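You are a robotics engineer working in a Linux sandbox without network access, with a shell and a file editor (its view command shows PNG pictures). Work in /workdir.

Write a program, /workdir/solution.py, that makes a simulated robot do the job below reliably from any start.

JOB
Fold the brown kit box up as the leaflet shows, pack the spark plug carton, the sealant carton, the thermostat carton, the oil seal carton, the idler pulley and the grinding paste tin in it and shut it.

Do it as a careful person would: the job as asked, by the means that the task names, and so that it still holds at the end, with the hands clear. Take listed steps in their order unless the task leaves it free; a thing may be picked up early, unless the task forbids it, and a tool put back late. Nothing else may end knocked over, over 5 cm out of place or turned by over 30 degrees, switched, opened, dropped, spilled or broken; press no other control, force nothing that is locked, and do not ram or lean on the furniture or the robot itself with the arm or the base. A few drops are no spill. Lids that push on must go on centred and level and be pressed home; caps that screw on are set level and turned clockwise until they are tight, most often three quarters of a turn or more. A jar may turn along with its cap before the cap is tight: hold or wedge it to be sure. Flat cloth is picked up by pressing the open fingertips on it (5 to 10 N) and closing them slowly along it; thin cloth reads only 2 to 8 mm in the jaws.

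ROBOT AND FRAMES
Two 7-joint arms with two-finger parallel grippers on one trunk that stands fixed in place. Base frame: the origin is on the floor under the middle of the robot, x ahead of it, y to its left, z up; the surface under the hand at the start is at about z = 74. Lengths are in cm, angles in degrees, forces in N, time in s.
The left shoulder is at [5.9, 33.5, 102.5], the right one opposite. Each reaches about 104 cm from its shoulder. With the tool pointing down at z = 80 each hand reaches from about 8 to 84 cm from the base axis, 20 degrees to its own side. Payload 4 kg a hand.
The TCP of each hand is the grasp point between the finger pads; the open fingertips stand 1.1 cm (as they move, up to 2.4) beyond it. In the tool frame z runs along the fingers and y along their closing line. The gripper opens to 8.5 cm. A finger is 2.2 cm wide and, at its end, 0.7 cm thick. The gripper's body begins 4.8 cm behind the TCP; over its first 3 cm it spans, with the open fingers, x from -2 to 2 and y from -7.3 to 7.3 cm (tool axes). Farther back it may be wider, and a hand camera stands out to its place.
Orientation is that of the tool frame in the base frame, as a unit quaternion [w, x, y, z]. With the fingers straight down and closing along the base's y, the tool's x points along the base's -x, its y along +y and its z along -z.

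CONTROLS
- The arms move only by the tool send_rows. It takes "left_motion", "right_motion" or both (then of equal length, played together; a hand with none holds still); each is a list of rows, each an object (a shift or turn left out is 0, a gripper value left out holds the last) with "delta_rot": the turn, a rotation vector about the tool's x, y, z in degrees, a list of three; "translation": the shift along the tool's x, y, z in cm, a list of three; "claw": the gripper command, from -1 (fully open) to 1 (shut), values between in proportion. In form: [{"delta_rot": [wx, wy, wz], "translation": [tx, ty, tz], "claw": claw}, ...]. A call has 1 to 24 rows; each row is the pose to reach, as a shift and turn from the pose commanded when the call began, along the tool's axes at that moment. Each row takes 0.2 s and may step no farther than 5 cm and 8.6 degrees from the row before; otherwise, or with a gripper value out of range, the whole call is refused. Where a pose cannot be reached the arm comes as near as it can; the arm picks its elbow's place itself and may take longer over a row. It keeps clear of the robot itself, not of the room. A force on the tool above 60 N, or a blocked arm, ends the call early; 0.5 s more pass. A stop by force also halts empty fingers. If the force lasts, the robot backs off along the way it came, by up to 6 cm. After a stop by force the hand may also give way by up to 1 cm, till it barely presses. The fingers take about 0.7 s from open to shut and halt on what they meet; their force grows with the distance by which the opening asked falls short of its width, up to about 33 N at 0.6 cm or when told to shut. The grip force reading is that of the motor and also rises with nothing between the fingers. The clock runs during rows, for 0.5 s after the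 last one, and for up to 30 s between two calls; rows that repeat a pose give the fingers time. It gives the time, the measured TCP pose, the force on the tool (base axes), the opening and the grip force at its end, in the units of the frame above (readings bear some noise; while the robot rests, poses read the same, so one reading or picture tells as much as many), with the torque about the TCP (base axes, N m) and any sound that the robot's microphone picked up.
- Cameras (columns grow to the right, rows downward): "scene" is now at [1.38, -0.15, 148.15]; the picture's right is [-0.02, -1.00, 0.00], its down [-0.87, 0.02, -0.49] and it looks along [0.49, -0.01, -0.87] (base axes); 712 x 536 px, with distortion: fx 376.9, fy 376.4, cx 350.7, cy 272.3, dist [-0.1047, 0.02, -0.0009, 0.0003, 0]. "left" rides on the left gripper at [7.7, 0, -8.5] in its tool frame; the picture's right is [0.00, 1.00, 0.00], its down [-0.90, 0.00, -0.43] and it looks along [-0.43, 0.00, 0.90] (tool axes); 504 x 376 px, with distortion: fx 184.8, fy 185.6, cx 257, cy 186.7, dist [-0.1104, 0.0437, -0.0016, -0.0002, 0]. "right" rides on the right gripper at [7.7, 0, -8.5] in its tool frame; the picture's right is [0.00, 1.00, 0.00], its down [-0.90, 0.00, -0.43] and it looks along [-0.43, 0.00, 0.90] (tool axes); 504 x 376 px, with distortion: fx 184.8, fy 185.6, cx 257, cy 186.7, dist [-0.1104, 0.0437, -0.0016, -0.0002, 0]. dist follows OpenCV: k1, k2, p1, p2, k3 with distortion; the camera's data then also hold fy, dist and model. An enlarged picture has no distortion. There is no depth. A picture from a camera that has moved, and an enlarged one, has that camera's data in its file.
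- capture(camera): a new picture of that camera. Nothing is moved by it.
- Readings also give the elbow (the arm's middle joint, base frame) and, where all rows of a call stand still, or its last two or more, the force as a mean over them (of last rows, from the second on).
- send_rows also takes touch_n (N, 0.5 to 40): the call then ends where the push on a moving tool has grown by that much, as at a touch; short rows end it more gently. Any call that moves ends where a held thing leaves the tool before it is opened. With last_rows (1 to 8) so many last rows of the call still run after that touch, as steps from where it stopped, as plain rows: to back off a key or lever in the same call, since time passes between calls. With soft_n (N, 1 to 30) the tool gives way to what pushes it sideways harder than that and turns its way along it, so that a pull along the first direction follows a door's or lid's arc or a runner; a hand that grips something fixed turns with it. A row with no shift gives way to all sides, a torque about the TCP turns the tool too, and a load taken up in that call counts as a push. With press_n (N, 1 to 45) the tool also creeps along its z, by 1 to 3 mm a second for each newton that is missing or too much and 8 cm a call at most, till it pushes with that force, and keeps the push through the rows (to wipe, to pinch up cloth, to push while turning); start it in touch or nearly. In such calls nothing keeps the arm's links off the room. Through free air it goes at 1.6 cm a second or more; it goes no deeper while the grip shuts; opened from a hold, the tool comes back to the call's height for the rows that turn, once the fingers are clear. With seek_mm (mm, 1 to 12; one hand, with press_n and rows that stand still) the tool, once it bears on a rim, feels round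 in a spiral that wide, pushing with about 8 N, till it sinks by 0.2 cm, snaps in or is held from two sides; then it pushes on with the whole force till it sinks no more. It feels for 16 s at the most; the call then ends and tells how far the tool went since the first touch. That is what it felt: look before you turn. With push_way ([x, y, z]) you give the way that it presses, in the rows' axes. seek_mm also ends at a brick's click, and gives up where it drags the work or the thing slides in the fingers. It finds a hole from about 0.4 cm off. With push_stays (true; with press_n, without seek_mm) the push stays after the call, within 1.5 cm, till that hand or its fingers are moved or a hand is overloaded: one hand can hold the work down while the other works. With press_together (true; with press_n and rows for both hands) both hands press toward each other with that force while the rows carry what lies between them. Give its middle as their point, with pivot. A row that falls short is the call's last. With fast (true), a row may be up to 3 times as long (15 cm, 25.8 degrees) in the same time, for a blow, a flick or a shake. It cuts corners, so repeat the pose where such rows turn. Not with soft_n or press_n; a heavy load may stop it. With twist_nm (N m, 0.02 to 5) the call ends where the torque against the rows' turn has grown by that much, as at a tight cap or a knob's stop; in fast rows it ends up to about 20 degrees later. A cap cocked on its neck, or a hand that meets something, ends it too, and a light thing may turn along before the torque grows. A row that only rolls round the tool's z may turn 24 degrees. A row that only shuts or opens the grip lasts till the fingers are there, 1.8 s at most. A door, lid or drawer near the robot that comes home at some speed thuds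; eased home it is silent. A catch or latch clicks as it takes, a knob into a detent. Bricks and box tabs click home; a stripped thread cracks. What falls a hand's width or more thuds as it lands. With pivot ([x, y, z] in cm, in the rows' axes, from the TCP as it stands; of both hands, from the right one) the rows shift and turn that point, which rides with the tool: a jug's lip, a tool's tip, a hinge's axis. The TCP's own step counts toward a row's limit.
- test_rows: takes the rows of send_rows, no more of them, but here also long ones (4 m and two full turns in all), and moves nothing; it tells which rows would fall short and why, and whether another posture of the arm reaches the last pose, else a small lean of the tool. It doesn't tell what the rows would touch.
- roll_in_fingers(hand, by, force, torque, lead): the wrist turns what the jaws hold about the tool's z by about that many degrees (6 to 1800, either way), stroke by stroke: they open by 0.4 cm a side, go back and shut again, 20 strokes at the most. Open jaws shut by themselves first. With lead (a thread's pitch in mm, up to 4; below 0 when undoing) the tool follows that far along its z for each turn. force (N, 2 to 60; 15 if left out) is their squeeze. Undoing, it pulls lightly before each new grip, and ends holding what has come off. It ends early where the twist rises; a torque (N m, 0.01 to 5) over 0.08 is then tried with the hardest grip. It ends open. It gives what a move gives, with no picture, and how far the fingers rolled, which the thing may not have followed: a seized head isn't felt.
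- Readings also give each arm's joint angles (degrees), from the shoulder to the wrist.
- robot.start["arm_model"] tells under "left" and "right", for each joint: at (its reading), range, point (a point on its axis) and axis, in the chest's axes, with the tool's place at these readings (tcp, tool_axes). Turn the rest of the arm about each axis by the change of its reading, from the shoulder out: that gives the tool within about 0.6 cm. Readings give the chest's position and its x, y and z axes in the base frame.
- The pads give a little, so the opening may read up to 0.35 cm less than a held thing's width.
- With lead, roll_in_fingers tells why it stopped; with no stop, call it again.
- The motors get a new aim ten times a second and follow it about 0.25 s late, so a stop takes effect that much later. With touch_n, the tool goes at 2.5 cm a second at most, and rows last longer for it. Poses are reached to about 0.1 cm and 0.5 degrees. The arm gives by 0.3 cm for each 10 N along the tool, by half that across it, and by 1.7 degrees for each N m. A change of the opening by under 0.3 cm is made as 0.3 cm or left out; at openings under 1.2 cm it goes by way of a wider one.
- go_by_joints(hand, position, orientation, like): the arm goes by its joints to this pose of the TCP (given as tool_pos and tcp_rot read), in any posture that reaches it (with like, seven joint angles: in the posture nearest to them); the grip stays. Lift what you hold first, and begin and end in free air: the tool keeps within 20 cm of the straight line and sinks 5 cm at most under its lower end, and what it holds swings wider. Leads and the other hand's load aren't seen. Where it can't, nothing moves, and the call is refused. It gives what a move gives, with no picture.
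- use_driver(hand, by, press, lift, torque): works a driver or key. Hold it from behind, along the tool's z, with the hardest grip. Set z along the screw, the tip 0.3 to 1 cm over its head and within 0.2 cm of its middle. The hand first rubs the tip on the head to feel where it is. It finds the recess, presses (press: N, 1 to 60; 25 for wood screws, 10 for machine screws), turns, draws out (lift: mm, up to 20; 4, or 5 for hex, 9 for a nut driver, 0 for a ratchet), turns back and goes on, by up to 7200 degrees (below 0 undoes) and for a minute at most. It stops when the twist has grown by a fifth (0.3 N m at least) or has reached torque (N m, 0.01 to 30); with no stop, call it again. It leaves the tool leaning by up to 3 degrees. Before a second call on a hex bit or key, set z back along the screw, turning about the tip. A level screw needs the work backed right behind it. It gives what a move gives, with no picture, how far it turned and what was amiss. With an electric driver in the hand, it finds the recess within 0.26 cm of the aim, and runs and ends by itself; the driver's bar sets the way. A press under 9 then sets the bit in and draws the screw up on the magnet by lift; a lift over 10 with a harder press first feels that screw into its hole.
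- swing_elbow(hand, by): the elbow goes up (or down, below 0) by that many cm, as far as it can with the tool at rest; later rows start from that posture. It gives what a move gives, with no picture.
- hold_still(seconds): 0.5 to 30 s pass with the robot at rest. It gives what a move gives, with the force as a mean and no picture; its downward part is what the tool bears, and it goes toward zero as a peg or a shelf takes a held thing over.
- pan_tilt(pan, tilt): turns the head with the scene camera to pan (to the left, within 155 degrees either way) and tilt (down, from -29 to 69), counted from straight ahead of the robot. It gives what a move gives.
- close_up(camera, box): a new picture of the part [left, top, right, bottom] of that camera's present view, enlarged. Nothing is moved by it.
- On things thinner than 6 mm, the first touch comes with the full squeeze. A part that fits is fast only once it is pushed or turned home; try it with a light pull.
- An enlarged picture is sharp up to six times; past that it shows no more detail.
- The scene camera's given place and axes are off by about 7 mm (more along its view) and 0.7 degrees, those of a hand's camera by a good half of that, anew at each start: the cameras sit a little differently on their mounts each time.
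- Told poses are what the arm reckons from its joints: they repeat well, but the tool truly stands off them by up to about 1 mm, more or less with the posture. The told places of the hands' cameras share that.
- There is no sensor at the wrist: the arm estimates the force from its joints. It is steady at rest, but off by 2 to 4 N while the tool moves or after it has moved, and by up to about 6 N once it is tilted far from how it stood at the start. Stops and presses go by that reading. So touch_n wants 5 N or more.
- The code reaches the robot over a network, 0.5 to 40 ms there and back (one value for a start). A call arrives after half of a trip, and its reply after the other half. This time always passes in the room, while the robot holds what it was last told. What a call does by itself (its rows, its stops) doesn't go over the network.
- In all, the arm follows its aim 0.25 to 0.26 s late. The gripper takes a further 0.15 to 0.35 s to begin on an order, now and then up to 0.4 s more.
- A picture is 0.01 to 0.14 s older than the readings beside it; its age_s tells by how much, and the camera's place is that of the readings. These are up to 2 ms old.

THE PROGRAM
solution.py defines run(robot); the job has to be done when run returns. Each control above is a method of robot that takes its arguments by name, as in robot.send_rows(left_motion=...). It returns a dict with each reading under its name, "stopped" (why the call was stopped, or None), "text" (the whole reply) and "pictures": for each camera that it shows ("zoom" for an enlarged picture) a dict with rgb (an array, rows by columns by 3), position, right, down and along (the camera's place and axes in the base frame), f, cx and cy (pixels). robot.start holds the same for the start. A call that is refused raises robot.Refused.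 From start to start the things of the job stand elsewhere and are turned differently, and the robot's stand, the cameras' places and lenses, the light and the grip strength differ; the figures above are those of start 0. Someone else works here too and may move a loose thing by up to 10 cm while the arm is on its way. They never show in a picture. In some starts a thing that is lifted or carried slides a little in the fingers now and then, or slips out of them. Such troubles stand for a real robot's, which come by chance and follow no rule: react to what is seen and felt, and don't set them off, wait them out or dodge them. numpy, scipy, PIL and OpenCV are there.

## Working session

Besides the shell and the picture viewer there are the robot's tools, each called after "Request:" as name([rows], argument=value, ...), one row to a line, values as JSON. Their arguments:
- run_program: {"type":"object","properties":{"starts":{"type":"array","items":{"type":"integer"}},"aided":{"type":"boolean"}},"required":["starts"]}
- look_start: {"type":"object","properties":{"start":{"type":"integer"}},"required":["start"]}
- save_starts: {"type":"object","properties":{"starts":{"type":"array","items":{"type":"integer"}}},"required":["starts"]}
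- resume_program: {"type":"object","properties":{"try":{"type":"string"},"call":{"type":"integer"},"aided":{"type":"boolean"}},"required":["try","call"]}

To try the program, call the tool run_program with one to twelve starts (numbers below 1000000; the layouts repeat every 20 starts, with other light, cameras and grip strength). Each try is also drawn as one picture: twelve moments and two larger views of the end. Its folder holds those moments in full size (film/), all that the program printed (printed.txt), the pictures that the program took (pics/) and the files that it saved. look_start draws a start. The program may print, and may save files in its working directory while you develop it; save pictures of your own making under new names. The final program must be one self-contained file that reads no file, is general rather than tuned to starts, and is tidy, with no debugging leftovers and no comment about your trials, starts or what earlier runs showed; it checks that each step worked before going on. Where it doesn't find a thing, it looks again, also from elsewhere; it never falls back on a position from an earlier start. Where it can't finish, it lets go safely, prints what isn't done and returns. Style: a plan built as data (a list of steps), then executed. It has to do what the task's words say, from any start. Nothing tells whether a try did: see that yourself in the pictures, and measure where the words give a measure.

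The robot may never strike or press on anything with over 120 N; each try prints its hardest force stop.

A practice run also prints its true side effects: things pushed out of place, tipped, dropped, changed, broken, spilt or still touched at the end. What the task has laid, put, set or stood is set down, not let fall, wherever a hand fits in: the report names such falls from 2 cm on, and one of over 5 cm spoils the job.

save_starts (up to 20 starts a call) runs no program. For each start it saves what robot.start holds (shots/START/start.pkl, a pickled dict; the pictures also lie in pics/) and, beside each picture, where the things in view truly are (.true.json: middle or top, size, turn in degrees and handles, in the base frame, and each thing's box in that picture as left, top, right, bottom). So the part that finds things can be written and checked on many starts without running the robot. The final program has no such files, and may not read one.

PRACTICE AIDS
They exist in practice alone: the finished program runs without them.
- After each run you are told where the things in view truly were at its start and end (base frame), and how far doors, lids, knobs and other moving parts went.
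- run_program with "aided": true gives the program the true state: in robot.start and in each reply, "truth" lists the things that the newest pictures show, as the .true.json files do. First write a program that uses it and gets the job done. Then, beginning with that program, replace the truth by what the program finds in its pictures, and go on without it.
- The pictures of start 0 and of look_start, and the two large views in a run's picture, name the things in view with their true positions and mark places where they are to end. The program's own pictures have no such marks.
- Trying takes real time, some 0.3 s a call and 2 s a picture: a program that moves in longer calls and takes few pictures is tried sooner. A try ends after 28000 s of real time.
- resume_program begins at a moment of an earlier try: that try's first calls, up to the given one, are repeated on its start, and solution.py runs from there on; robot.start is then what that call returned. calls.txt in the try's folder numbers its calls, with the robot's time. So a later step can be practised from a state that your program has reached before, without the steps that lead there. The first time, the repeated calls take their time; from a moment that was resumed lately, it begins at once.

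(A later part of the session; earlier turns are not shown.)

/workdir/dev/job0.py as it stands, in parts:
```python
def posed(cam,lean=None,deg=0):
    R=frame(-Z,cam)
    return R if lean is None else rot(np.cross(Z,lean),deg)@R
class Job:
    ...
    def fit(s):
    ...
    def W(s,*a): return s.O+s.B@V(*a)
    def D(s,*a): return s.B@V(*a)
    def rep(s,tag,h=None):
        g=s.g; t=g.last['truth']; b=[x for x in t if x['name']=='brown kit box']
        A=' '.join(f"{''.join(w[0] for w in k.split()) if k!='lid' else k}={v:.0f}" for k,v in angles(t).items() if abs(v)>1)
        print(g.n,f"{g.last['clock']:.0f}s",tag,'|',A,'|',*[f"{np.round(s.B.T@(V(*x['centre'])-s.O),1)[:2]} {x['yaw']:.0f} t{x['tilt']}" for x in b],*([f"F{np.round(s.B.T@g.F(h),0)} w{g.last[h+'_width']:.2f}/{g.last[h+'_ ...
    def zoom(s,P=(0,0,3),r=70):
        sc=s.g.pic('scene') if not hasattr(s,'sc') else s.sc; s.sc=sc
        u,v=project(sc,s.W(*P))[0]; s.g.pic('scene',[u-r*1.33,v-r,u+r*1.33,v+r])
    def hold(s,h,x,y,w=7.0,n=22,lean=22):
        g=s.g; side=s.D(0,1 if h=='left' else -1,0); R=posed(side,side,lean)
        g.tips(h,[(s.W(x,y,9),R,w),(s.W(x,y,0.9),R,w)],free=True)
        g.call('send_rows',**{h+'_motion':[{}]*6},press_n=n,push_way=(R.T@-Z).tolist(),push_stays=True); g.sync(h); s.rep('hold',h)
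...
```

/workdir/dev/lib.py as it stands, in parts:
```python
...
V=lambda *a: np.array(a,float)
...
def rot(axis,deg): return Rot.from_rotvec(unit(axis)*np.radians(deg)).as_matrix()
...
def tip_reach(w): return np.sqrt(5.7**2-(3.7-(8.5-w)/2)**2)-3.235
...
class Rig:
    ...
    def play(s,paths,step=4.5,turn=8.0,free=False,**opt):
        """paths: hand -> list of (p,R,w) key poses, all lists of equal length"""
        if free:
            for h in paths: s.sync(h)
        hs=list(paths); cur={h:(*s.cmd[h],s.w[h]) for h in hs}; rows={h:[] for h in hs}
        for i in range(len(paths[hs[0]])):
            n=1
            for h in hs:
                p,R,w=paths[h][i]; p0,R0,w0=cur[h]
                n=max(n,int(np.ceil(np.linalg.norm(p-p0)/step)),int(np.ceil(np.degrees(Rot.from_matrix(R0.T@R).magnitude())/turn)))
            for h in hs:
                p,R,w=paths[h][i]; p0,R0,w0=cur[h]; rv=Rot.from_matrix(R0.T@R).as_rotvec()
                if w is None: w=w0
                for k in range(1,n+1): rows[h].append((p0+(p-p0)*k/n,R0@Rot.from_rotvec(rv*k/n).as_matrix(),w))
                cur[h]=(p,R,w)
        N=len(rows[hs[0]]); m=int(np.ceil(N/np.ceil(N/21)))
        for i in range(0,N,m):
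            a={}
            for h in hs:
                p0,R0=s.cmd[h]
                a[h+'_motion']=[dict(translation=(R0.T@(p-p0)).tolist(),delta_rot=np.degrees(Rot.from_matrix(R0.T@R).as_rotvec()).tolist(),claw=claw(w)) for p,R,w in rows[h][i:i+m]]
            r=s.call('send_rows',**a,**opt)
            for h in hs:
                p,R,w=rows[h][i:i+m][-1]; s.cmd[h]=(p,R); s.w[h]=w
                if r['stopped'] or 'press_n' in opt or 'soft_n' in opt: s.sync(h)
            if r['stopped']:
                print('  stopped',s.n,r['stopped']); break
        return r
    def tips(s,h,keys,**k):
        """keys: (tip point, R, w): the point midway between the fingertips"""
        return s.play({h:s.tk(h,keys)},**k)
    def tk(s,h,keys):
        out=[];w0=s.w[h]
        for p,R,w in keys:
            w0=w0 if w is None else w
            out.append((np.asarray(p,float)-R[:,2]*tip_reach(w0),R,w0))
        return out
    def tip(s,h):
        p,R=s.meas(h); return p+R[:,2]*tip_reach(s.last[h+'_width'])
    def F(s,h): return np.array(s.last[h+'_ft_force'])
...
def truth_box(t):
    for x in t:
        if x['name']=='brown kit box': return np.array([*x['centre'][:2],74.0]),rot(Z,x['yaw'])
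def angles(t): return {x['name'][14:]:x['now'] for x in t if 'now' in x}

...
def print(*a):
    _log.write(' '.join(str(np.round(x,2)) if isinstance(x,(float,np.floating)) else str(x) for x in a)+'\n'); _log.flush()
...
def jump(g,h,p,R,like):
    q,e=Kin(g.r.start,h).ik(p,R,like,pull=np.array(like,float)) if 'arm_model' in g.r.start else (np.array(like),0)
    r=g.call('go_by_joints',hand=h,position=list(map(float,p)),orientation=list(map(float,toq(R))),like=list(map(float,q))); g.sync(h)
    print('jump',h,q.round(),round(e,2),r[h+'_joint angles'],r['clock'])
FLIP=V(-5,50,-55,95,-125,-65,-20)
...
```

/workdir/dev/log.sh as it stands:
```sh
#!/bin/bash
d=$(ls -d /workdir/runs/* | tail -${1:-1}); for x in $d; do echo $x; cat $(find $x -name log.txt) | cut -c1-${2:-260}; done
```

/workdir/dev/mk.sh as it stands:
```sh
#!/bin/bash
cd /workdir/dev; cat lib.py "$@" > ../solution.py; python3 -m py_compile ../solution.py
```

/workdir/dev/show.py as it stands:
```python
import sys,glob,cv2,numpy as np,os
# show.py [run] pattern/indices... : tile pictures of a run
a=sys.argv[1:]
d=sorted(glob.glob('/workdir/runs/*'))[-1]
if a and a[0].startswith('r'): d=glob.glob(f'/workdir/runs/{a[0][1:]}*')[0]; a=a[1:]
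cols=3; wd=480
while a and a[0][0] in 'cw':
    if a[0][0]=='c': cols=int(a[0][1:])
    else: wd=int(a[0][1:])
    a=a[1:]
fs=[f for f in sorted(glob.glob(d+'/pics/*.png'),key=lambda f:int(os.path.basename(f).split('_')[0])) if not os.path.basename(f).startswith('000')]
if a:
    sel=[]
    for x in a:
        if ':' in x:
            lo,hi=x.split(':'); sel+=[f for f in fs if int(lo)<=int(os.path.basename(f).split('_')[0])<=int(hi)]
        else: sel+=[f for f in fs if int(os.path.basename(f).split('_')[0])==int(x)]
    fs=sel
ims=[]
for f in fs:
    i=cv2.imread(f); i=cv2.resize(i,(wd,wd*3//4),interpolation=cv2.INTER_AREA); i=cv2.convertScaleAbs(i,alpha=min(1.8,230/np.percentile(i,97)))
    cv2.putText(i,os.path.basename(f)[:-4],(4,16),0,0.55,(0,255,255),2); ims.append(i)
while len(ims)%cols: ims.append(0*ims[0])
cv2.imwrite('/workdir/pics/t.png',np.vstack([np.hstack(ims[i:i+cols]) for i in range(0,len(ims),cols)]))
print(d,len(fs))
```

```bash
cd /workdir/dev; cat e3.py | head -50; echo ------; cat e4.py | head -50; cat ../runs/00[6-9]*/log.txt ../runs/010*/log.txt | cut -c1-150 | head -70
```

```text
def run(robot):
    g=Rig(robot); sc=robot.start['pictures']['scene']
    O,B=truth_box(robot.start['truth']); W=lambda *a:O+B@V(*a)
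    def zoom(P,r):
        u,v=project(sc,P)[0]; p=g.pic('scene',[u-r*1.33,v-r,u+r*1.33,v+r]); return p
    RL=B@rot(X,-20)@rot(Z,-90)@DOWN; RR=B@rot(Z,90)@DOWN
    jump(g,'left',W(-6,22,25),RL,FLIP); jump(g,'right',W(-10,-18,25),RR,FLIP)
    g.play({'left':g.tk('left',[(W(-6,9,15),RL,0),(W(-6,7,2),RL,0)]),'right':g.tk('right',[(W(-18.5,-4,18),RR,0),(W(-18.5,-4,2.5),RR,0)])},free=True)
    for name,t,w,pre,slope,step in (('back0',0,0,0.4,0.3,0.3),('back0',0,0,0.6,0.5,1.0),('back-4',-4,0,0.5,0.3,0.3),('pad0',0,3,0.5,0.3,0.3),('pad2',2,6,0.6,0.3,0.3),('pad2',2,6,0.6,0.5,1.0)):
        g.tips('left',[(W(-6,7,1.5),RL,0)],free=True)
        g.tips('left',[(W(-6,7,-1.0),RL,0)],step=0.5); print(B.T@(g.tip('left')-O),g.F('left'),g.last['left_joint angles'],g.last['right_joint angles'])
        O,B=box_fit(g.last['truth'])
        R=B@rot(Y,-t)@rot(Z,90)@DOWN
        s=np.sin(np.radians(t)); c=np.cos(np.radians(t))
        off=V(w/2*c,0,(w/2+0.66)*s) if w else V(-0.66*c,0,0.66*abs(s))
        if w==3: R=B@rot(Y,-7)@rot(Z,90)@DOWN; off=V(1.5,0,0.26)
        P=lambda x,z: W(*(V(x,-4,z)+off))
        g.tips('right',[(P(-17,3),R,w),(P(-17,1),R,w)],free=True);g.tips('right',[(P(-17,0.6),R,w)],free=True)
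        print(name,pre,slope,step)
        g.tips('right',[(P(-16.4,-0.1),R,w)]); report(g,'down',None)
        g.tips('right',[(P(-16+pre,-0.1),R,w)],step=0.2); report(g,'in',None)
        g.tips('right',[(P(-16+pre+slope*z+5.3-np.sqrt(5.3**2-z*z),z),R,w) for z in np.arange(step,2.5,step)]); report(g,f'up',None)
        zoom(W(-13,-3,2),40)
        g.tips('right',[(P(-17,2.5),R,w)],step=1); report(g,'rest',None)
        g.tips('right',[(P(-17,6),R,w),(W(-13,-4,6),RR,0),(W(-13,-4,5),RR,0),(W(-15,-4,0.25),RR,0),(W(-15,-4,0.25),RR,0),(W(-15,-4,3),RR,0)],step=1); report(g,'flat',None)
        g.tips('left',[(W(-6,7,2),RL,0)])
------
def run(robot):
    g=Rig(robot); sc=robot.start['pictures']['scene']
    O,B=truth_box(robot.start['truth']); W=lambda *a:O+B@V(*a)
    def zoom(P,r):
        u,v=project(sc,P)[0]; p=g.pic('scene',[u-r*1.33,v-r,u+r*1.33,v+r]); return p
    RR=B@rot(Z,90)@DOWN
    jump(g,'right',W(-10,-18,25),RR,FLIP)
    g.tips('right',[(W(-13,0,10),RR,0)],free=True)
    def rep(tag):
        p,R=g.meas('right'); z=B.T@R[:,2]
        print(g.n,tag,angles(g.last['truth']).get('left side'),truth_box(g.last['truth'])[0],'F',B.T@g.F('right'),'T',np.round((B.T@g.last['right_wrist_torque'])[1],2),'w',g.last['right_width'],g.last['right_grip_force'],'tip',B.T@(g.tip('right')-O),'tilt',np.degrees(np.arctan2(-z[0],-z[2])))
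    for name,w0,w1,w2,t0,dz in (('a',8.4,7.0,6.4,0,1.3),('b',8.4,6.6,5.8,0,1.3),('c',8.4,7.0,6.4,-1.5,1.3),('d',7.2,5.7,5.2,-1,1.3)):
        O,B=box_fit(g.last['truth'])
        R0=B@rot(Y,t0)@rot(Z,90)@DOWN
        xm=-16.4+w0/2
        g.tips('right',[(W(xm,0,3),R0,w0),(W(xm,0,1.5),R0,w0),(W(xm,0,1.5),R0,w0)],free=True);g.tips('right',[(W(xm,0,1),R0,w0)],free=True)
        print(name,g.last['right_width'])
        g.tips('right',[(W(xm,0,0.15-dz),R0,w0)],step=0.4); rep('down')
        g.tips('right',[(W(xm,0,0.15-dz),R0,w1)]*3); rep('in')
        piv=V(xm+3.6,0,0.3-dz)
        for a0,a1 in ((0,5),(5,10),(10,15),(15,25)):
            g.tips('right',[(W(*(piv+rot(Y,a)@(V(xm,0,0.15-dz)-piv))),B@rot(Y,a)@B.T@R0,w1+(w2-w1)*min(1,a/15)) for a in np.linspace(a0,a1,4)]); rep(f'up {a1}')
        zoom(W(-13,0,2),40)
        p,R=g.cmd['right']
        g.play({'right':[(p+Z*1.0,R,8.5)]*4+[(p+Z*8,R,8.5)]}); rep('rest')
        g.tips('right',[(W(-13,-4,8),RR,0),(W(-12,-4,5),RR,0),(W(-14,-4,1),RR,0),(W(-15,-4,0.15),RR,0),(W(-15,-4,0.15),RR,0),(W(-15,-4,5),RR,0)],step=2); rep('flat')
[0.05 4.99 0.26] [-6.7  5.1 22.3]
side0 [14.5, 38.3, -39.0, 134.5, 60.2, 26.6, 82.8]
6 down  box [44.5, -7.0, 74.1] 7.0 0 l[-6.4  4.9 22.5] r[-2.  -0.9  0. ]
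7 in  box [44.6, -7.0, 74.1] 7.0 0 l[-5.   4.5 22.2] r[-4.7 -0.6  1. ]
8 up 0.5 left side=1.9 box [44.7, -7.1, 74.1] 7.0 0 l[-4.4  3.5 21.4] r[-4.8 -1.6 -0.1]
9 up 1.0 left side=1.4 box [44.7, -7.1, 74.1] 7.0 0 l[-4.3  3.6 21.7] r[ 0.4 -1.6 -0.6]
10 up 1.8 left side=1.4 box [44.7, -7.1, 74.1] 7.0 0 l[-4.3  3.6 21.6] r[ 0.  -0.6  0.9]
12 rest left side=1.4 box [44.7, -7.1, 74.1] 7.0 0 l[-4.1  3.5 21.6] r[ 2.4 -1.9  0.4]
13 flat  box [44.7, -7.1, 74.1] 7.0 0 l[-4.2  3.6 21.6] r[-0.6  0.4 -1.6]
side20 [23.6, 33.8, -43.3, 145.1, 92.6, 34.9, 37.0]
16 down  box [44.7, -7.1, 74.1] 7.0 0 l[-4.1  3.5 21.6] r[ 0.9 -0.5  1.6]
17 in  box [44.7, -7.1, 74.1] 7.0 0 l[-4.1  3.5 21.6] r[-2.3  0.8 -1.5]
18 up 0.5  box [44.7, -7.1, 74.1] 7.0 0 l[-4.   3.5 21.6] r[-0.8 -0.1  0.5]
19 up 1.0  box [44.7, -7.1, 74.1] 7.0 0 l[-4.   3.4 21.5] r[-0.7  1.7 -0.5]
20 up 1.8  box [44.7, -7.1, 74.1] 7.0 0 l[-4.   3.3 21.6] r[ 1.  -1.3 -0.8]
22 rest  box [44.7, -7.1, 74.1] 7.0 0 l[-4.   3.4 21.5] r[0.  0.5 1.1]
23 flat  box [44.7, -7.1, 74.1] 7.0 0 l[-3.9  3.4 21.5] r[ 0.5  0.6 -2.7]
back0 [0.2, 51.5, -62.7, 133.5, 73.6, 46.4, 159.7]
26 down  box [44.7, -7.1, 74.1] 7.0 0 l[-3.9  3.2 21.6] r[-0.9 -0.4  1.6]
27 in  box [44.7, -7.1, 74.1] 7.0 0 l[-3.8  3.1 21.5] r[-2.8  0.9  0.6]
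28 up 0.5 left side=5.0 box [44.7, -7.1, 74.1] 7.0 0 l[-3.2  2.9 21.3] r[-6.  -0.3 -2.8]
29 up 1.0  box [44.8, -7.1, 74.1] 7.0 0 l[-2.8  2.5 20.5] r[0.6 1.5 1.4]
30 up 1.8  box [44.8, -7.1, 74.1] 7.0 0 l[-2.8  2.7 20.9] r[-1.1  0.  -1.7]
32 rest  box [44.8, -7.1, 74.1] 7.0 0 l[-2.7  2.7 20.8] r[ 2.5 -0.9 -0.7]
33 flat  box [44.8, -7.1, 74.1] 7.0 0 l[-2.7  2.7 20.8] r[ 1.7 -0.4 -2.7]
back15 [7.5, 73.9, -85.6, 144.7, 92.5, 86.4, 125.1]
36 down  box [44.8, -7.1, 74.1] 7.0 0 l[-2.4  2.1 19.9] r[ 0.  -0.7  1.5]
37 in  box [44.8, -7.1, 74.1] 7.0 0 l[-2.7  2.6 20.7] r[-0.7 -1.1  0. ]
38 up 0.5  box [44.8, -7.1, 74.1] 7.0 0 l[-2.6  2.5 20.5] r[ 0.1  0.2 -1.4]
39 up 1.0  box [44.8, -7.1, 74.1] 7.0 0 l[-2.6  2.4 20.4] r[ 0.   0.8 -1.7]
40 up 1.8  box [44.8, -7.1, 74.1] 7.0 0 l[-2.6  2.4 20.5] r[ 0.  -1.6 -1.8]
42 rest  box [44.8, -7.1, 74.1] 7.0 0 l[-2.6  2.5 20.5] r[ 1.6 -2.   0.7]
43 flat  box [44.8, -7.2, 74.1] 7.0 0 l[-2.6  2.5 20.6] r[ 0.5 -0.2 -1.9]
[0.11 6.94 0.3 ] [-4.2  3.7 17.9]
pad5 [-3.0, 63.2, -67.2, 109.6, 74.5, 63.1, 159.9]
6 down  box [57.3, -7.8, 74.1] -12.0 0 l[-3.8  3.3 17.9] r[-0.4 -0.4  0.7]
7 in  box [57.4, -7.8, 74.1] -12.0 0 l[-2.8  2.9 17.9] r[-3.9 -0.5 -1.1]
8 up 0.5 left side=3.9 box [57.5, -7.9, 74.1] -12.0 0 l[-1.3  1.6 16.9] r[-5.1 -2.2 -3.5]
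9 up 1.0 back wall=0.6 left side=7.7 right back ear=0.6 box [57.7, -7.9, 74.2] -12.0 1 l[ 1.1  1.  16.2] r[-5.7 -1.4 -3.8]
10 up 1.8 right back ear=1.2 left back ear=1.2 box [57.9, -7.9, 74.1] -11.0 0 l[ 2.7 -0.2 15.7] r[-1.6  0.2 -1.5]
11 up 3.0 right back ear=1.2 left back ear=1.2 box [57.9, -7.9, 74.1] -11.0 0 l[ 2.3 -0.1 15.7] r[-1.3 -0.6 -1.8]
13 rest right back ear=1.2 left back ear=1.2 box [57.9, -7.9, 74.1] -11.0 0 l[ 2.5 -0.1 15.4] r[ 0.2 -2.   0. ]
14 flat right back ear=1.2 left back ear=1.2 box [57.9, -7.9, 74.1] -11.0 0 l[ 2.3  0.  15.6] r[-1.   0.1 -1.9]
pad12 [1.7, 59.3, -64.6, 115.5, 81.2, 62.6, 148.0]
17 down right back ear=1.2 left back ear=1.2 box [57.9, -7.9, 74.1] -11.0 0 l[ 1.6  0.2 16. ] r[-0.7 -0.2 -0.6]
18 in right back ear=1.1 left back ear=1.2 box [57.9, -7.9, 74.1] -11.0 0 l[ 2.2  0.1 15.6] r[-3.9  1.2 -0.7]
19 up 0.5 right back ear=1.1 left back ear=1.2 box [57.9, -7.9, 74.1] -11.0 0 l[ 2.2 -0.1 15.6] r[ 0.2 -0.7 -2.7]
20 up 1.0 right back ear=1.1 left back ear=1.2 box [57.9, -7.9, 74.1] -11.0 0 l[ 2.1  0.1 15.7] r[ 0.1 -0.7 -2. ]
21 up 1.8 right back ear=1.1 left back ear=1.2 box [57.9, -7.9, 74.1] -11.0 0 l[ 2.1  0.2 15.6] r[-0.2  0.1 -1.6]
22 up 3.0 right back ear=1.1 left back ear=1.2 box [57.9, -7.9, 74.1] -11.0 0 l[ 1.8  0.1 15.9] r[-0.8 -0.1 -0.5]
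24 rest right back ear=1.1 left back ear=1.2 box [57.9, -7.9, 74.1] -11.0 0 l[ 2.1  0.  15.5] r[ 0.7 -0.6 -0.5]
25 flat right back ear=1.1 left back ear=1.2 box [57.9, -7.9, 74.1] -11.0 0 l[ 2.   0.  15.7] r[-1.4 -0.1 -1.6]
pad20 [7.9, 56.6, -60.3, 120.2, 88.2, 63.3, 136.0]
28 down right back ear=1.1 left back ear=1.2 box [57.9, -7.9, 74.1] -11.0 0 l[ 1.8  0.1 15.7] r[-1.  -0.5  0.2]
29 in right back ear=1.1 left back ear=1.2 box [57.9, -7.9, 74.1] -11.0 0 l[ 2.   0.2 15.7] r[-4.7 -1.3 -0.4]
30 up 0.5 right back ear=1.1 left back ear=1.2 box [57.9, -7.9, 74.1] -11.0 0 l[ 2.   0.1 15.7] r[-2.  -2.  -1.9]
31 up 1.0 right back ear=1.1 left back ear=1.2 box [57.9, -7.9, 74.1] -11.0 0 l[ 1.8 -0.1 15.9] r[-1.9 -1.9 -1.6]
32 up 1.8 right back ear=1.1 left back ear=1.2 box [57.9, -7.9, 74.1] -11.0 0 l[ 2.   0.  15.8] r[-1.5 -1.6 -0.9]
33 up 3.0 right back ear=1.1 left back ear=1.2 box [57.9, -7.9, 74.1] -11.0 0 l[ 2.  -0.1 15.5] r[-2.7 -2.4 -1.3]
35 rest right back ear=1.1 left back ear=1.2 box [57.9, -7.9, 74.1] -11.0 0 l[ 1.9  0.1 15.5] r[-1.5 -2.  -0.7]
36 flat right back ear=1.1 left back ear=1.2 box [57.9, -7.9, 74.1] -11.0 0 l[ 1.7  0.1 15.8] r[-0.3 -0.1 -0.3]
back0 [-2.7, 62.2, -66.7, 109.8, 68.5, 61.2, 162.4]
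39 down right back ear=1.1 left back ear=1.2 box [57.9, -7.9, 74.1] -11.0 0 l[ 1.8  0.  15.6] r[-1.5 -0.1  1. ]
40 in right back ear=1.1 left back ear=1.2 box [57.9, -7.9, 74.1] -11.0 0 l[ 1.9 -0.1 15.7] r[-4.4  1.2  2.4]
41 up 0.5 left side=3.6 left back ear=1.2 right back ear=1.1 box [57.9, -8.0, 74.1] -11.0 0 l[ 2.4 -0.9 15.3] r[-6.4  0.3 -2.3]
42 up 1.0 left side=8.4 left back ear=1.2 right back ear=1.1 box [58.1, -8.0, 74.2] -10.0 0 l[ 3.7 -1.2 14.9] r[-7.5 -2.  -3.2]
43 up 1.8 right back ear=1.4 left back ear=1.1 box [58.3, -7.9, 74.1] -10.0 0 l[ 4.4 -0.7 14.6] r[-1.  -1.  -0.4]
44 up 3.0 right back ear=1.4 left back ear=1.1 box [58.3, -7.9, 74.1] -10.0 0 l[ 4.6 -0.7 14.7] r[-1.2 -0.3 -0.8]
46 rest right back ear=1.4 left back ear=1.1 box [58.3, -7.9, 74.1] -10.0 0 l[ 4.4 -0.8 14.5] r[-0.1 -1.8 -1.2]
47 flat right back ear=1.3 left back ear=1.1 box [58.2, -7.9, 74.1] -10.0 0 l[ 4.4 -0.7 14.6] r[-1.2 -1.8 -0.7]
```

```bash
cd /workdir/dev; cat > e9.py <<'E'
def trial(j,name,h,hx,hy,out,L,t0=-3,dz=1.1,inn=1.2,gap=0.8,wc=0.3,push=0.5,top=13,mode='pinch'):
    g=j.g; u=j.D(*out,0); H=j.W(hx,hy,0); ax=np.cross(u,Z)
    R0=posed(j.D(0,-1,0)); w0=L+inn+gap; w1=L+wc
    if mode=='pad': w0=w1=L+1.5
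    if mode=='back': w0=w1=0
    def key(a,w,r,z):
        # r: radius of the pushing corner
        Q=rot(ax,a); T=rot(ax,t0)
        c=u*r+Z*(z+(0.66*np.sin(np.radians(-t0)) if mode!='back' else 0))
        d=-u*w/2 if mode!='back' else u*0.66
        return (H+Q@(c+T@d),Q@T@R0,w)
    g.tips(h,[key(0,w0,L+gap,2.0),key(0,w0,L+gap,1.5)],free=True)
    if mode=='pinch': ks=[key(0,w0,L+gap,q) for q in (0.4,-0.2)]+[key(0,w1,L-push,-0.2)]*2+[key(0,w1,L-push,-dz)]*2
    else: ks=[key(0,w0,L+gap,q) for q in (0.4,-dz)]+[key(0,w1,L-push*q,-dz) for q in (0,0.5,1)]
    g.tips(h,ks,free=True)
    o=[]
    def rec():
        t=g.last['truth']; o.append(f"{angles(t).get(name)} w{g.last[h+'_width']:.2f}/{g.last[h+'_grip_force']:.0f} F{np.round([g.F(h)@u,g.F(h)[2]])} z{g.tip(h)[2]-74:.2f} {truth_box(t)[0][:2]}")
    rec()
    A=np.linspace(0,top,5)[1:]
    def up(a):
        if mode!='pinch': return key(a,w1,L-push,0.1)
        p,R,w=key(a,w1,L-push,0); return (p-Z*dz,R,w)
    g.tips(h,[up(a) for a in A]); rec()
    g.tips(h,[key(top,w0,L+gap,0.5)]*2+[key(0,w0,L+gap,2)]); 
    print(g.n,mode,dict(t0=t0,dz=dz,wc=wc,push=push),' | '.join(o),'rest',angles(g.last['truth']).get(name),round(np.degrees(np.arctan2(j.B[1,0],j.B[0,0])),1))
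def run(robot):
    j=Job(robot); g=j.g
    g.tips('right',[(j.W(12,-2.5,9),posed(j.D(0,-1,0)),7)],free=True)
    for k in (dict(push=0.4),dict(push=0.7),dict(push=1.1),dict(push=0.7,dz=0.6),dict(push=0.7,t0=-5),dict(mode='pad',t0=-6,dz=0.3,push=0.7),dict(mode='pad',t0=-6,dz=0.3,push=1.2),dict(mode='back',t0=0,dz=0.3,push=0.7),dict(mode='back',t0=4,dz=0.3,push=0.7),dict(mode='back',t0=0,dz=0.3,push=1.2)):
        j.fit(); trial(j,'right side','right',10.65,-2.5,(1,0),5.35,**k)
E
./mk.sh job0.py e9.py
```

```text
(no output)
```

Request:
resume_program(try="017_start8", call=11, aided=true)

```text
start 8: the program ran to its end; ended at 103 s after 41 calls; force stops 0; side effects: kit box is still touched; picture: runs/019_start8/film.png
truly, at the start (base frame, cm): brown kit box middle [57.3, -7.8, 74.1], turned -12.0 degrees; spark plug carton middle [50.3, 32.0, 75.2], turned -80.0 degrees; brown kit box inside top [57.3, -7.6, 74.3], turned -12.0 degrees; sealant carton middle [82.1, 26.1, 75.1], turned 116.0 degrees; thermostat carton middle [42.3, -30.4, 75.4], turned -28.0 degrees; oil seal carton middle [47.0, -42.9, 74.9], turned 136.0 degrees; idler pulley middle [72.9, -37.5, 75.2], turned 147.0 degrees; grinding paste tin middle [60.2, 37.0, 75.2], turned -136.0 degrees; brown kit box inner wall middle [53.8, -24.1, 74.1], turned to -0.0 degrees (shut 90.0, open 0.0); brown kit box wall top middle [54.4, -21.3, 74.1], turned to -0.0 degrees (shut 90.0, open 0.0); brown kit box front wall middle [55.0, -18.4, 74.1], turned to -0.0 degrees (shut 90.0, open 0.0); brown kit box right front ear middle [68.1, -21.1, 74.1], turned to -0.0 degrees (shut 90.0, open 0.0); brown kit box left lid wing middle [49.8, 15.8, 74.1], turned to 0.0 degrees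 (shut 90.0, open 0.0); brown kit box left front ear middle [42.0, -15.5, 74.1], turned to -0.0 degrees (shut 90.0, open 0.0); brown kit box lid middle [61.7, 12.9, 74.1], turned to 0.0 degrees (shut 90.0, open 0.0); brown kit box lid flap middle [63.8, 22.5, 74.1], turned to 0.0 degrees (shut 90.0, open 0.0)
truly, at the end (base frame, cm): brown kit box middle [56.4, -8.1, 74.1], turned -16.0 degrees; spark plug carton middle [50.3, 32.0, 75.2], turned -80.0 degrees; brown kit box inside top [56.5, -7.9, 74.3], turned -16.0 degrees; sealant carton middle [82.1, 26.1, 75.1], turned 116.0 degrees; thermostat carton middle [42.3, -30.4, 75.4], turned -28.0 degrees; oil seal carton middle [47.0, -42.9, 74.9], turned 136.0 degrees; idler pulley middle [72.9, -37.5, 75.2], turned 147.0 degrees; grinding paste tin middle [60.2, 37.0, 75.2], turned -136.0 degrees; brown kit box back wall middle [59.5, 2.3, 74.2], turned to 0.2 degrees (shut 90.0, open 0.0); brown kit box right side middle [69.2, -11.8, 74.2], turned to 0.0 degrees (shut 90.0, open 0.0); brown kit box right front ear middle [66.1, -22.2, 74.2], turned to -0.0 degrees (shut 90.0, open 0.0); brown kit box left back ear middle [46.8, 5.9, 74.9], turned to 0.1 degrees (shut 90.0, open 0.0); brown kit box right back ear middle [72.2, -1.5, 74.2], turned to 0.1 degrees (shut 90.0, open 0.0); brown kit box left side middle [43.7, -4.4, 74.9], turned to 17.0 degrees (shut 90.0, open 0.0); brown kit box lid middle [62.3, 12.2, 74.2], turned to -0.2 degrees (shut 90.0, open 0.0); brown kit box front wall middle [53.4, -18.5, 74.2], turned to -0.0 degrees (shut 90.0, open 0.0)
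truly, parts that move: brown kit box inner wall turns from 90 (shut) to 0 (open) degrees: -0 at the start, -0 to -0 on the way, -0 at the end; brown kit box wall top turns from 90 (shut) to 0 (open) degrees: -0 at the start, -0 to -0 on the way, -0 at the end; brown kit box front wall turns from 90 (shut) to 0 (open) degrees: -0 at the start, -0 to 0.1 on the way, -0 at the end; brown kit box right front ear turns from 90 (shut) to 0 (open) degrees: -0 at the start, -0 to -0 on the way, -0 at the end; brown kit box left lid wing turns from 90 (shut) to 0 (open) degrees: 0 at the start, 0 to 0 on the way, 0 at the end; brown kit box left front ear turns from 90 (shut) to 0 (open) degrees: -0 at the start, -0 to -0 on the way, -0 at the end; brown kit box lid turns from 90 (shut) to 0 (open) degrees: 0 at the start, -0.2 to 0 on the way, -0.2 at the end; brown kit box lid flap turns from 90 (shut) to 0 (open) degrees: 0 at the start, 0 to 0 on the way, 0 at the end
```

```bash
cd /workdir; dev/log.sh 1 200
```

```text
/workdir/runs/019_start8
  stopped 3 stopped in row 6 (right hand): the held thing left the tool; the commanded pose is now the measured one
5 pinch {'t0': -3, 'dz': 1.1, 'wc': 0.3, 'push': 0.4} 0.2 w5.60/0 F[-1.  3.] z0.17 [57.4 -7.8] | 0.0 w5.89/2 F[-3.  8.] z-0.06 [57.4 -7.8] rest 0.1 -12.0
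9 pinch {'t0': -3, 'dz': 1.1, 'wc': 0.3, 'push': 0.7} 0.0 w5.82/4 F[ 3. 12.] z0.17 [57.3 -7.9] | 13.1 w5.92/10 F[ 5. 13.] z0.78 [57.3 -7.9] rest 0.1 -12.0
13 pinch {'t0': -3, 'dz': 1.1, 'wc': 0.3, 'push': 1.1} 0.0 w5.82/7 F[ 6. 12.] z0.17 [57.1 -7.9] | 13.1 w6.05/12 F[ 6. 13.] z0.75 [57.1 -7.9] rest 0.1 -12.0
17 pinch {'t0': -3, 'dz': 0.6, 'wc': 0.3, 'push': 0.7} 0.0 w5.76/4 F[4. 7.] z0.19 [57.1 -8. ] | 0.1 w5.79/2 F[-2.  7.] z0.43 [57.1 -8. ] rest 0.1 -13.2
21 pinch {'t0': -5, 'dz': 1.1, 'wc': 0.3, 'push': 0.7} 0.1 w5.82/3 F[ 2. 11.] z0.19 [57. -8.] | 10.3 w5.92/8 F[ 5. 11.] z0.63 [57. -8.] rest 0.0 -13.2
25 pad {'t0': -6, 'dz': 0.3, 'wc': 0.3, 'push': 0.7} 0.0 w6.94/4 F[8. 0.] z0.37 [57. -8.] | 13.4 w6.91/3 F[ 9. -2.] z0.84 [57. -8.] rest 0.0 -13.2
29 pad {'t0': -6, 'dz': 0.3, 'wc': 0.3, 'push': 1.2} 0.0 w7.01/6 F[12.  0.] z0.39 [56.8 -8. ] | 13.4 w6.94/4 F[10. -1.] z0.82 [56.7 -8. ] rest 0.0 -13.9
33 back {'t0': 0, 'dz': 0.3, 'wc': 0.3, 'push': 0.7} 0.0 w0.00/26 F[8. 3.] z0.01 [56.7 -8. ] | 12.8 w0.00/26 F[ 9. -3.] z1.32 [56.7 -8.1] rest 0.0 -15.0
37 back {'t0': 4, 'dz': 0.3, 'wc': 0.3, 'push': 0.7} 0.0 w0.00/26 F[7. 3.] z0.04 [56.7 -8.1] | 11.9 w0.00/26 F[ 7. -3.] z1.29 [56.6 -8.1] rest 0.0 -15.0
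41 back {'t0': 0, 'dz': 0.3, 'wc': 0.3, 'push': 1.2} 0.0 w0.00/25 F[13.  1.] z0.01 [56.5 -8.1] | 12.2 w0.00/25 F[11. -2.] z1.28 [56.4 -8.1] rest 0.0 -15.4
```

```bash
cd /workdir/dev; python3 - <<'E'
s=open('job0.py').read()
i=s.index("    def hold(s")
s=s[:i]+'''    def side(s,h): return s.D(0,1 if h=='left' else -1,0)
    def both(s,keys,**k):
        g=s.g; n=max(len(v) for v in keys.values())
        return g.play({h:g.tk(h,v+[v[-1]]*(n-len(v))) for h,v in keys.items()},**k)
    def lifted(s,h,z=9):
        p,R=s.g.cmd[h]; t=p+R[:,2]*tip_reach(s.g.w[h]); return (V(t[0],t[1],max(t[2],74+z)),R,None)
    def setup(s,h,first,hx,hy,w=0,lean=25):
        """worker h goes above its first key, the other hand presses the card down"""
        o='left' if h=='right' else 'right'; R=posed(s.side(o),s.side(o),lean); p,Rw,ww=first
        up=(V(p[0],p[1],83),Rw,ww); P=s.W(hx,hy,0)
        t=s.g.tip(o)
        if np.linalg.norm(t-P)<1.2: return s.both({h:[s.lifted(h),up,first]})
        s.both({h:[s.lifted(h),up,first,first,first],o:[s.lifted(o),(P+Z*9,R,w),(P+Z*1.5,R,w),(P+Z*0.3,R,w),(P-Z*1.1,R,w)]})
    def lift(s,h,H,u,L,R0,holder,top=40):
        g=s.g; ax=np.cross(u,Z); T=rot(ax,3)
        def key(a,r,z):
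            Q=rot(ax,a); return (H+Q@(u*r+Z*z+T@u*0.66),Q@T@R0,0)
        s.setup(h,key(0,L+0.9,1.5),*holder)
        g.tips(h,[key(0,L+0.9,0.3),key(0,L+0.9,-0.4),key(0,L,-0.4),key(0,L-0.5,-0.4),key(0,L-1,-0.4)]+[key(a,L-1,0.05) for a in np.linspace(0,top,7)[1:]]); s.rep('up',h)
        return [key(top,L+0.8,0),(H+u*(L+2)+Z*0.3,R0,0)]
    def fold(s,h,hx,hy,out,L,goal,holder,wait=3.0):
        g=s.g; u=s.D(*out,0); H=s.W(hx,hy,0)
        R0=posed(s.side(h) if out[0] else s.D(-1,0,0))
        back=s.lift(h,H,u,L,R0,holder)
        def arc(a):
            pre,ov=np.interp(a,[40,65],[0.8,0.3]),np.interp(a,[35,65],[1.1,1.5]); c,sn=np.cos(np.radians(a)),np.sin(np.radians(a))
            return (H+u*(L*c+0.15*sn+1.25-pre)+Z*max(0.2,L*sn-ov),R0,0)
        def push(a):
            c,sn=np.cos(np.radians(a)),np.sin(np.radians(a)); r=L-0.9; k=np.interp(a,[120,150],[1,0])
            return (H+u*(r*c+0.15*sn+0.66+0.59*k)+Z*(0.15+r*sn-0.15*c-0.6*k),R0,0)
        g.tips(h,back); s.rep('rest',h)
        g.tips(h,[arc(a) for a in (12,18,25,33,42,53,65)]); s.rep('arc',h)
        g.tips(h,[push(a) for a in np.linspace(85,goal,5)]+[push(goal)]*int(wait/0.2)); s.rep('over',h)
        g.tips(h,[push(a) for a in np.linspace(goal,95,4)[1:]]+[(H+u*2.2+Z*(L+1.5),R0,0)]); s.rep('rest',h)
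    def ear(s,h,sx,sy,holder,goal=150,wait=3.0):
        g=s.g; R=posed(s.side(h))
        def at(a,z=2.0,off=1.5):
            c,sn=np.cos(np.radians(a)),np.sin(np.radians(a)); r=4.0
            return (s.W(sx*(10.9-r*sn+off*c),sy*(7.82+r*c+off*sn),z),R,0)
        s.setup(h,at(-20),*holder)
        g.tips(h,[at(a) for a in (0,25,50,75,100,120,135,goal)]+[at(goal)]*int(wait/0.2)); s.rep('ear over',h)
        g.tips(h,[at(goal-25),at(goal-50),at(goal-70),at(goal-70,9)]); s.rep('ear rest',h)
'''
open('job1.py','w').write(s)
E
cat > e10.py <<'E'
def run(robot):
    j=Job(robot); g=j.g
    jump(g,'left',j.W(4,14,22),posed(j.D(0,1,0),j.D(0,1,0),22),FLIP);jump(g,'right',j.W(-14,-6,22),posed(j.D(0,-1,0)),FLIP)
    j.fold('right',-10.65,0,(-1,0),5.35,148,(4,0.5)); j.fit()
    j.fold('right',10.65,0,(1,0),5.35,148,(-4,0.5)); j.zoom(); j.fit()
    j.ear('right',1,-1,(0,4)); j.ear('right',-1,-1,(0,4)); j.fit()
    j.ear('left',1,1,(0,-4)); j.ear('left',-1,1,(0,-4)); j.zoom()
E
./mk.sh job1.py e10.py
```

```text
(no output)
```

Request:
run_program(starts=[8], aided=true)

```text
start 8: the program ran to its end; ended at 94 s after 33 calls; force stops 2, the hardest at 82 N; side effects: none; picture: runs/020_start8/film.png
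truly, at the start (base frame, cm): brown kit box middle [57.3, -7.8, 74.1], turned -12.0 degrees; spark plug carton middle [50.3, 32.0, 75.2], turned -80.0 degrees; brown kit box inside top [57.3, -7.6, 74.3], turned -12.0 degrees; sealant carton middle [82.1, 26.1, 75.1], turned 116.0 degrees; thermostat carton middle [42.3, -30.4, 75.4], turned -28.0 degrees; oil seal carton middle [47.0, -42.9, 74.9], turned 136.0 degrees; idler pulley middle [72.9, -37.5, 75.2], turned 147.0 degrees; grinding paste tin middle [60.2, 37.0, 75.2], turned -136.0 degrees; brown kit box inner wall middle [53.8, -24.1, 74.1], turned to -0.0 degrees (shut 90.0, open 0.0); brown kit box wall top middle [54.4, -21.3, 74.1], turned to -0.0 degrees (shut 90.0, open 0.0); brown kit box front wall middle [55.0, -18.4, 74.1], turned to -0.0 degrees (shut 90.0, open 0.0); brown kit box right front ear middle [68.1, -21.1, 74.1], turned to -0.0 degrees (shut 90.0, open 0.0); brown kit box left lid wing middle [49.8, 15.8, 74.1], turned to 0.0 degrees (shut 90.0, open 0.0); brown kit box left front ear middle [42.0, -15.5, 74.1], turned to -0.0 degrees (shut 90.0, open 0.0); brown kit box lid middle [61.7, 12.9, 74.1], turned to 0.0 degrees (shut 90.0, open 0.0); brown kit box lid flap middle [63.8, 22.5, 74.1], turned to 0.0 degrees (shut 90.0, open 0.0)
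truly, at the end (base frame, cm): brown kit box middle [56.6, -7.5, 74.1], turned -12.0 degrees; spark plug carton middle [50.3, 32.0, 75.2], turned -80.0 degrees; brown kit box inside top [56.7, -7.3, 74.3], turned -12.0 degrees; sealant carton middle [82.1, 26.1, 75.1], turned 116.0 degrees; thermostat carton middle [42.3, -30.4, 75.4], turned -28.0 degrees; oil seal carton middle [47.0, -42.9, 74.9], turned 136.0 degrees; idler pulley middle [72.9, -37.5, 75.2], turned 147.0 degrees; grinding paste tin middle [60.2, 37.0, 75.2], turned -136.0 degrees; brown kit box front wall middle [54.4, -18.1, 74.2], turned to 0.0 degrees (shut 90.0, open 0.0); brown kit box wall top middle [53.7, -21.0, 74.2], turned to 0.0 degrees (shut 90.0, open 0.0); brown kit box inner wall middle [53.1, -23.9, 74.2], turned to -0.0 degrees (shut 90.0, open 0.0); brown kit box left side middle [43.6, -4.7, 74.2], turned to 0.6 degrees (shut 90.0, open 0.0); brown kit box left front ear middle [41.4, -15.2, 74.2], turned to -0.0 degrees (shut 90.0, open 0.0); brown kit box right side middle [69.6, -10.3, 74.2], turned to 0.1 degrees (shut 90.0, open 0.0); brown kit box right front ear middle [67.4, -20.8, 74.2], turned to 0.2 degrees (shut 90.0, open 0.0); brown kit box back wall middle [58.9, 3.1, 74.1], turned to -0.0 degrees (shut 90.0, open 0.0)
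truly, parts that move: brown kit box inner wall turns from 90 (shut) to 0 (open) degrees: -0 at the start, -0 to -0 on the way, -0 at the end; brown kit box wall top turns from 90 (shut) to 0 (open) degrees: -0 at the start, -0 to -0 on the way, 0 at the end; brown kit box front wall turns from 90 (shut) to 0 (open) degrees: -0 at the start, -0 to 0.1 on the way, 0 at the end; brown kit box right front ear turns from 90 (shut) to 0 (open) degrees: -0 at the start, -0 to 0.2 on the way, 0.2 at the end; brown kit box left lid wing turns from 90 (shut) to 0 (open) degrees: 0 at the start, 0 to 0 on the way, 0 at the end; brown kit box left front ear turns from 90 (shut) to 0 (open) degrees: -0 at the start, -0 to -0 on the way, -0 at the end; brown kit box lid turns from 90 (shut) to 0 (open) degrees: 0 at the start, 0 to 0.2 on the way, 0 at the end; brown kit box lid flap turns from 90 (shut) to 0 (open) degrees: 0 at the start, 0 to 0 on the way, 0 at the end
```

```bash
cd /workdir; dev/log.sh 1 200; python3 dev/show.py c2 w600
```

```text
/workdir/runs/020_start8
jump left [  -6.   66.  -79.   49. -134.  -86.   59.] 0.0 [-5.8, 65.8, -78.2, 49.9, -134.5, -85.2, 58.4] 11.6
jump right [ -13.   43.  -78.   96. -137.  -77.    5.] 0.0 [-12.3, 42.2, -76.0, 96.0, -137.9, -76.0, 6.6] 21.3
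4 26s up |  | [ 0.4 -0.1] -12 t0 F[ 1.  0. -2.] w0.00/26 tip[-14.5  -0.1   3.3]
5 29s rest |  | [ 0.4 -0.1] -12 t0 F[0. 1. 0.] w0.00/26 tip[-18.   -0.1   0.2]
6 31s arc |  | [ 0.4 -0.1] -12 t0 F[-0.  0.  0.] w0.00/27 tip[-14.   -0.1   3.3]
7 36s over |  | [ 0.4 -0.1] -12 t0 F[-1. -1. -0.] w0.00/26 tip[-7.6 -0.1  2.7]
8 38s rest |  | [ 0.4 -0.1] -12 t0 F[ 1. -0. -0.] w0.00/26 tip[-12.9  -0.1   6.9]
  stopped 9 stopped in row 9 (right hand): the force on the tool passed its limit at 82 N (the readings are from after the stop) (hand on the other arm); the commanded pose is now the measured one
  stopped 10 stopped in row 4 (left hand): the force on the tool passed its limit at 65 N (the readings are from after the stop) (hand on the other arm); the commanded pose is now the measured one
10 41s up |  | [-0.1  0.1] -12 t0 F[ 1. -4.  3.] w0.00/0 tip[0.2 7.3 6.3]
11 45s rest |  | [0.3 0.2] -12 t0 F[-5. -1. 18.] w0.03/2 tip[16.5  0.4  0.2]
12 47s arc |  | [-1.3  0.2] -12 t0 F[-0. -1. -1.] w0.00/0 tip[12.8  0.3  2.1]
13 51s over |  | [-1.3  0.2] -12 t0 F[ 2. -0.  1.] w0.00/0 tip[6.4 0.3 1.7]
14 53s rest |  | [-1.3  0.2] -12 t0 F[-0.  0. -1.] w0.00/0 tip[11.8  0.4  5.7]
19 61s ear over |  | [0.1 0. ] -12 t0 F[-1. -1. -0.] w0.00/0 tip[ 6.2 -4.9  1.4]
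20 63s ear rest |  | [0.1 0. ] -12 t0 F[ 0. -2. -2.] w0.00/0 tip[ 6.4 -9.6  8.4]
23 72s ear over |  | [ 0.1 -0.1] -12 t0 F[ 0. -2.  0.] w0.00/0 tip[-8.8 -5.   2.2]
24 73s ear rest |  | [ 0.2 -0.1] -12 t0 F[-1.  1. -2.] w0.00/0 tip[-8.1 -9.7  9.3]
27 82s ear over |  | [-0.1  0.1] -12 t0 F[ 0.  1. -0.] w0.00/26 tip[ 9.3 10.5  9.2]
28 84s ear rest |  | [-0.1  0.1] -12 t0 F[1. 2. 2.] w0.00/27 tip[ 7.9 15.  16.4]
31 93s ear over |  | [-0.1  0.1] -12 t0 F[1. 1. 1.] w0.00/27 tip[-5.6  8.   8.5]
32 94s ear rest |  | [-0.1  0.1] -12 t0 F[ 2.  2. -1.] w0.00/26 tip[-6.4 12.8 15.6]
/workdir/runs/020_start8 3
```

```bash
cd /workdir/dev; cat >> lib.py <<'E'
def hand_points(w):
    """surface samples of a gripper in the tool frame, from the TCP"""
    P=[]
    def box(x0,x1,y,d0,d1,y0=None):
        for x in np.linspace(x0,x1,max(2,int((x1-x0)/1.2)+1)):
            for d in np.linspace(d0,d1,max(2,int((d1-d0)/1.2)+1)):
                for yy in np.linspace(-y,y,max(2,int(2*y/1.2)+1)): P.append((x,yy,2.44-d))
    e=2.44-tip_reach(w); k=w/8.5
    box(-1.1,1.1,1.25+w/2,e,3.8+e); box(-1.35,1.35,2.9+3.3*k,4.8,6); box(-1.95,1.95,4.5+2.5*k,6.8,7.5); box(-1.95,1.95,6.1+1.2*k,8.5,10.5)
    box(-5.8,0,2.2,10.2,14); box(2,9.5,1.8,9.1,12.7); box(0,7.5,4.7,16,19.5)
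    for d in np.arange(11,38,1.2):
        r=3.75 if d<16 else 4.6
        for a in np.arange(0,6.28,0.35): P.append((r*np.cos(a),r*np.sin(a),2.44-d))
    return np.array(P)
from scipy.spatial import cKDTree
_hp={}
def hand_gap(a,b):
    Q=[]
    for p,R,w in (a,b):
        w=round(w*2)/2
        if w not in _hp: _hp[w]=hand_points(w)
        Q.append(p+_hp[w]@R.T)
    if np.linalg.norm(a[0]-b[0])>45: return 30
    return cKDTree(Q[0]).query(Q[1],distance_upper_bound=6)[0].min()
E
python3 - <<'E'
s=open('/workdir/dev/lib.py').read()
s=s.replace("        N=len(rows[hs[0]]); m=","""        gaps=[hand_gap(*[rows[h][i] if h in rows else (*s.cmd[h],s.w[h]) for h in('left','right')]) for i in range(len(rows[hs[0]]))]
        if min(gaps)<2.5: print('  GAP',round(min(gaps),1),'row',int(np.argmin(gaps)),'of',len(gaps))
        if min(gaps)<0.9: raise RuntimeError('hands too near')
        N=len(rows[hs[0]]); m=""")
open('/workdir/dev/lib.py','w').write(s)
s=open('/workdir/dev/job1.py').read()
i=s.index("    def setup(");k=s.index("    def lift(")
s=s[:i]+'''    def setup(s,h,first,hx,hy,w=0,lean=25):
        """worker h goes above its first key, the other hand presses the card down"""
        o='left' if h=='right' else 'right'; R=posed(s.side(o),s.side(o),lean); P=s.W(hx,hy,0)
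        def route(h,key,mid):
            a=s.lifted(h); b=(V(key[0][0],key[0][1],83),key[1],key[2]); d=s.side(h)
            out=lambda k:(k[0]+d*max(0,7-(k[0]-mid)@d),k[1],k[2])
            return [a,out(a),out(b),b]
        if np.linalg.norm(s.g.tip(o)-P)<1.2: return s.both({h:route(h,first,P-s.side(o)*4)+[first]})
        mid=(P+first[0])/2
        s.both({h:route(h,first,mid)+[first],o:route(o,(P,R,w),mid)+[(P+Z*1.5,R,w),(P+Z*0.3,R,w),(P-Z*1.1,R,w)]})
'''+s[k:]
open('/workdir/dev/job1.py','w').write(s)
E
cat > e11.py <<'E'
def trial(j,name,h,hx,hy,out,L,A,t0=3,dz=0.4,push=1.0,dwell=0,z=0.05):
    g=j.g; u=j.D(*out,0); H=j.W(hx,hy,0); ax=np.cross(u,Z); R0=posed(j.D(0,-1,0)); T=rot(ax,t0)
    def key(a,r,z):
        Q=rot(ax,a); return (H+Q@(u*r+Z*z+T@u*0.66),Q@T@R0,0)
    g.tips(h,[key(0,L+0.9,1.5)])
    e=g.tip(h)-key(0,L+0.9,1.5)[0]
    g.tips(h,[key(0,L+0.9,0.3),key(0,L+0.9,-dz),key(0,L,-dz),key(0,L-push/2,-dz)]+[key(0,L-push,-dz)]*(1+dwell)+[key(a,L-push,z) for a in A])
    t=g.last['truth']; o=f"{angles(t).get(name)} F{np.round([g.F(h)@u,g.F(h)[2]])} z{g.tip(h)[2]-74:.2f} {truth_box(t)[0][:2]}"
    g.tips(h,[key(A[-1],L+0.9,0.5)])
    print(g.n,A,dict(t0=t0,dz=dz,push=push,dwell=dwell,z=z),np.round(j.B.T@e,2),o,'rest',angles(g.last['truth']).get(name),round(np.degrees(np.arctan2(j.B[1,0],j.B[0,0])),1))
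def run(robot):
    j=Job(robot); g=j.g
    R=posed(j.side('left'),j.side('left'),25)
    g.tips('left',[(j.W(4,0.5,1.5),R,0)]); g.tips('left',[(j.W(4,0.5,-1.1),R,0)],free=True,step=1); j.rep('hold','left')
    F,M,S=(6.5,13),(3,6,9.5,13),(1,2.5,4.5,7,10,13)
    for A,k in ((F,{}),(M,{}),(S,{}),(F,dict(dwell=3)),(M,dict(dwell=3)),(M,dict(t0=0)),(M,dict(t0=-3)),(M,dict(push=1.5)),(M,dict(dz=0.15)),(M,dict(dz=0.8)),(M,dict(push=0.5))):
        j.fit(); trial(j,'left side','right',-10.65,0,(-1,0),5.35,A,**k)
E
./mk.sh job1.py e11.py
```

```text
(no output)
```

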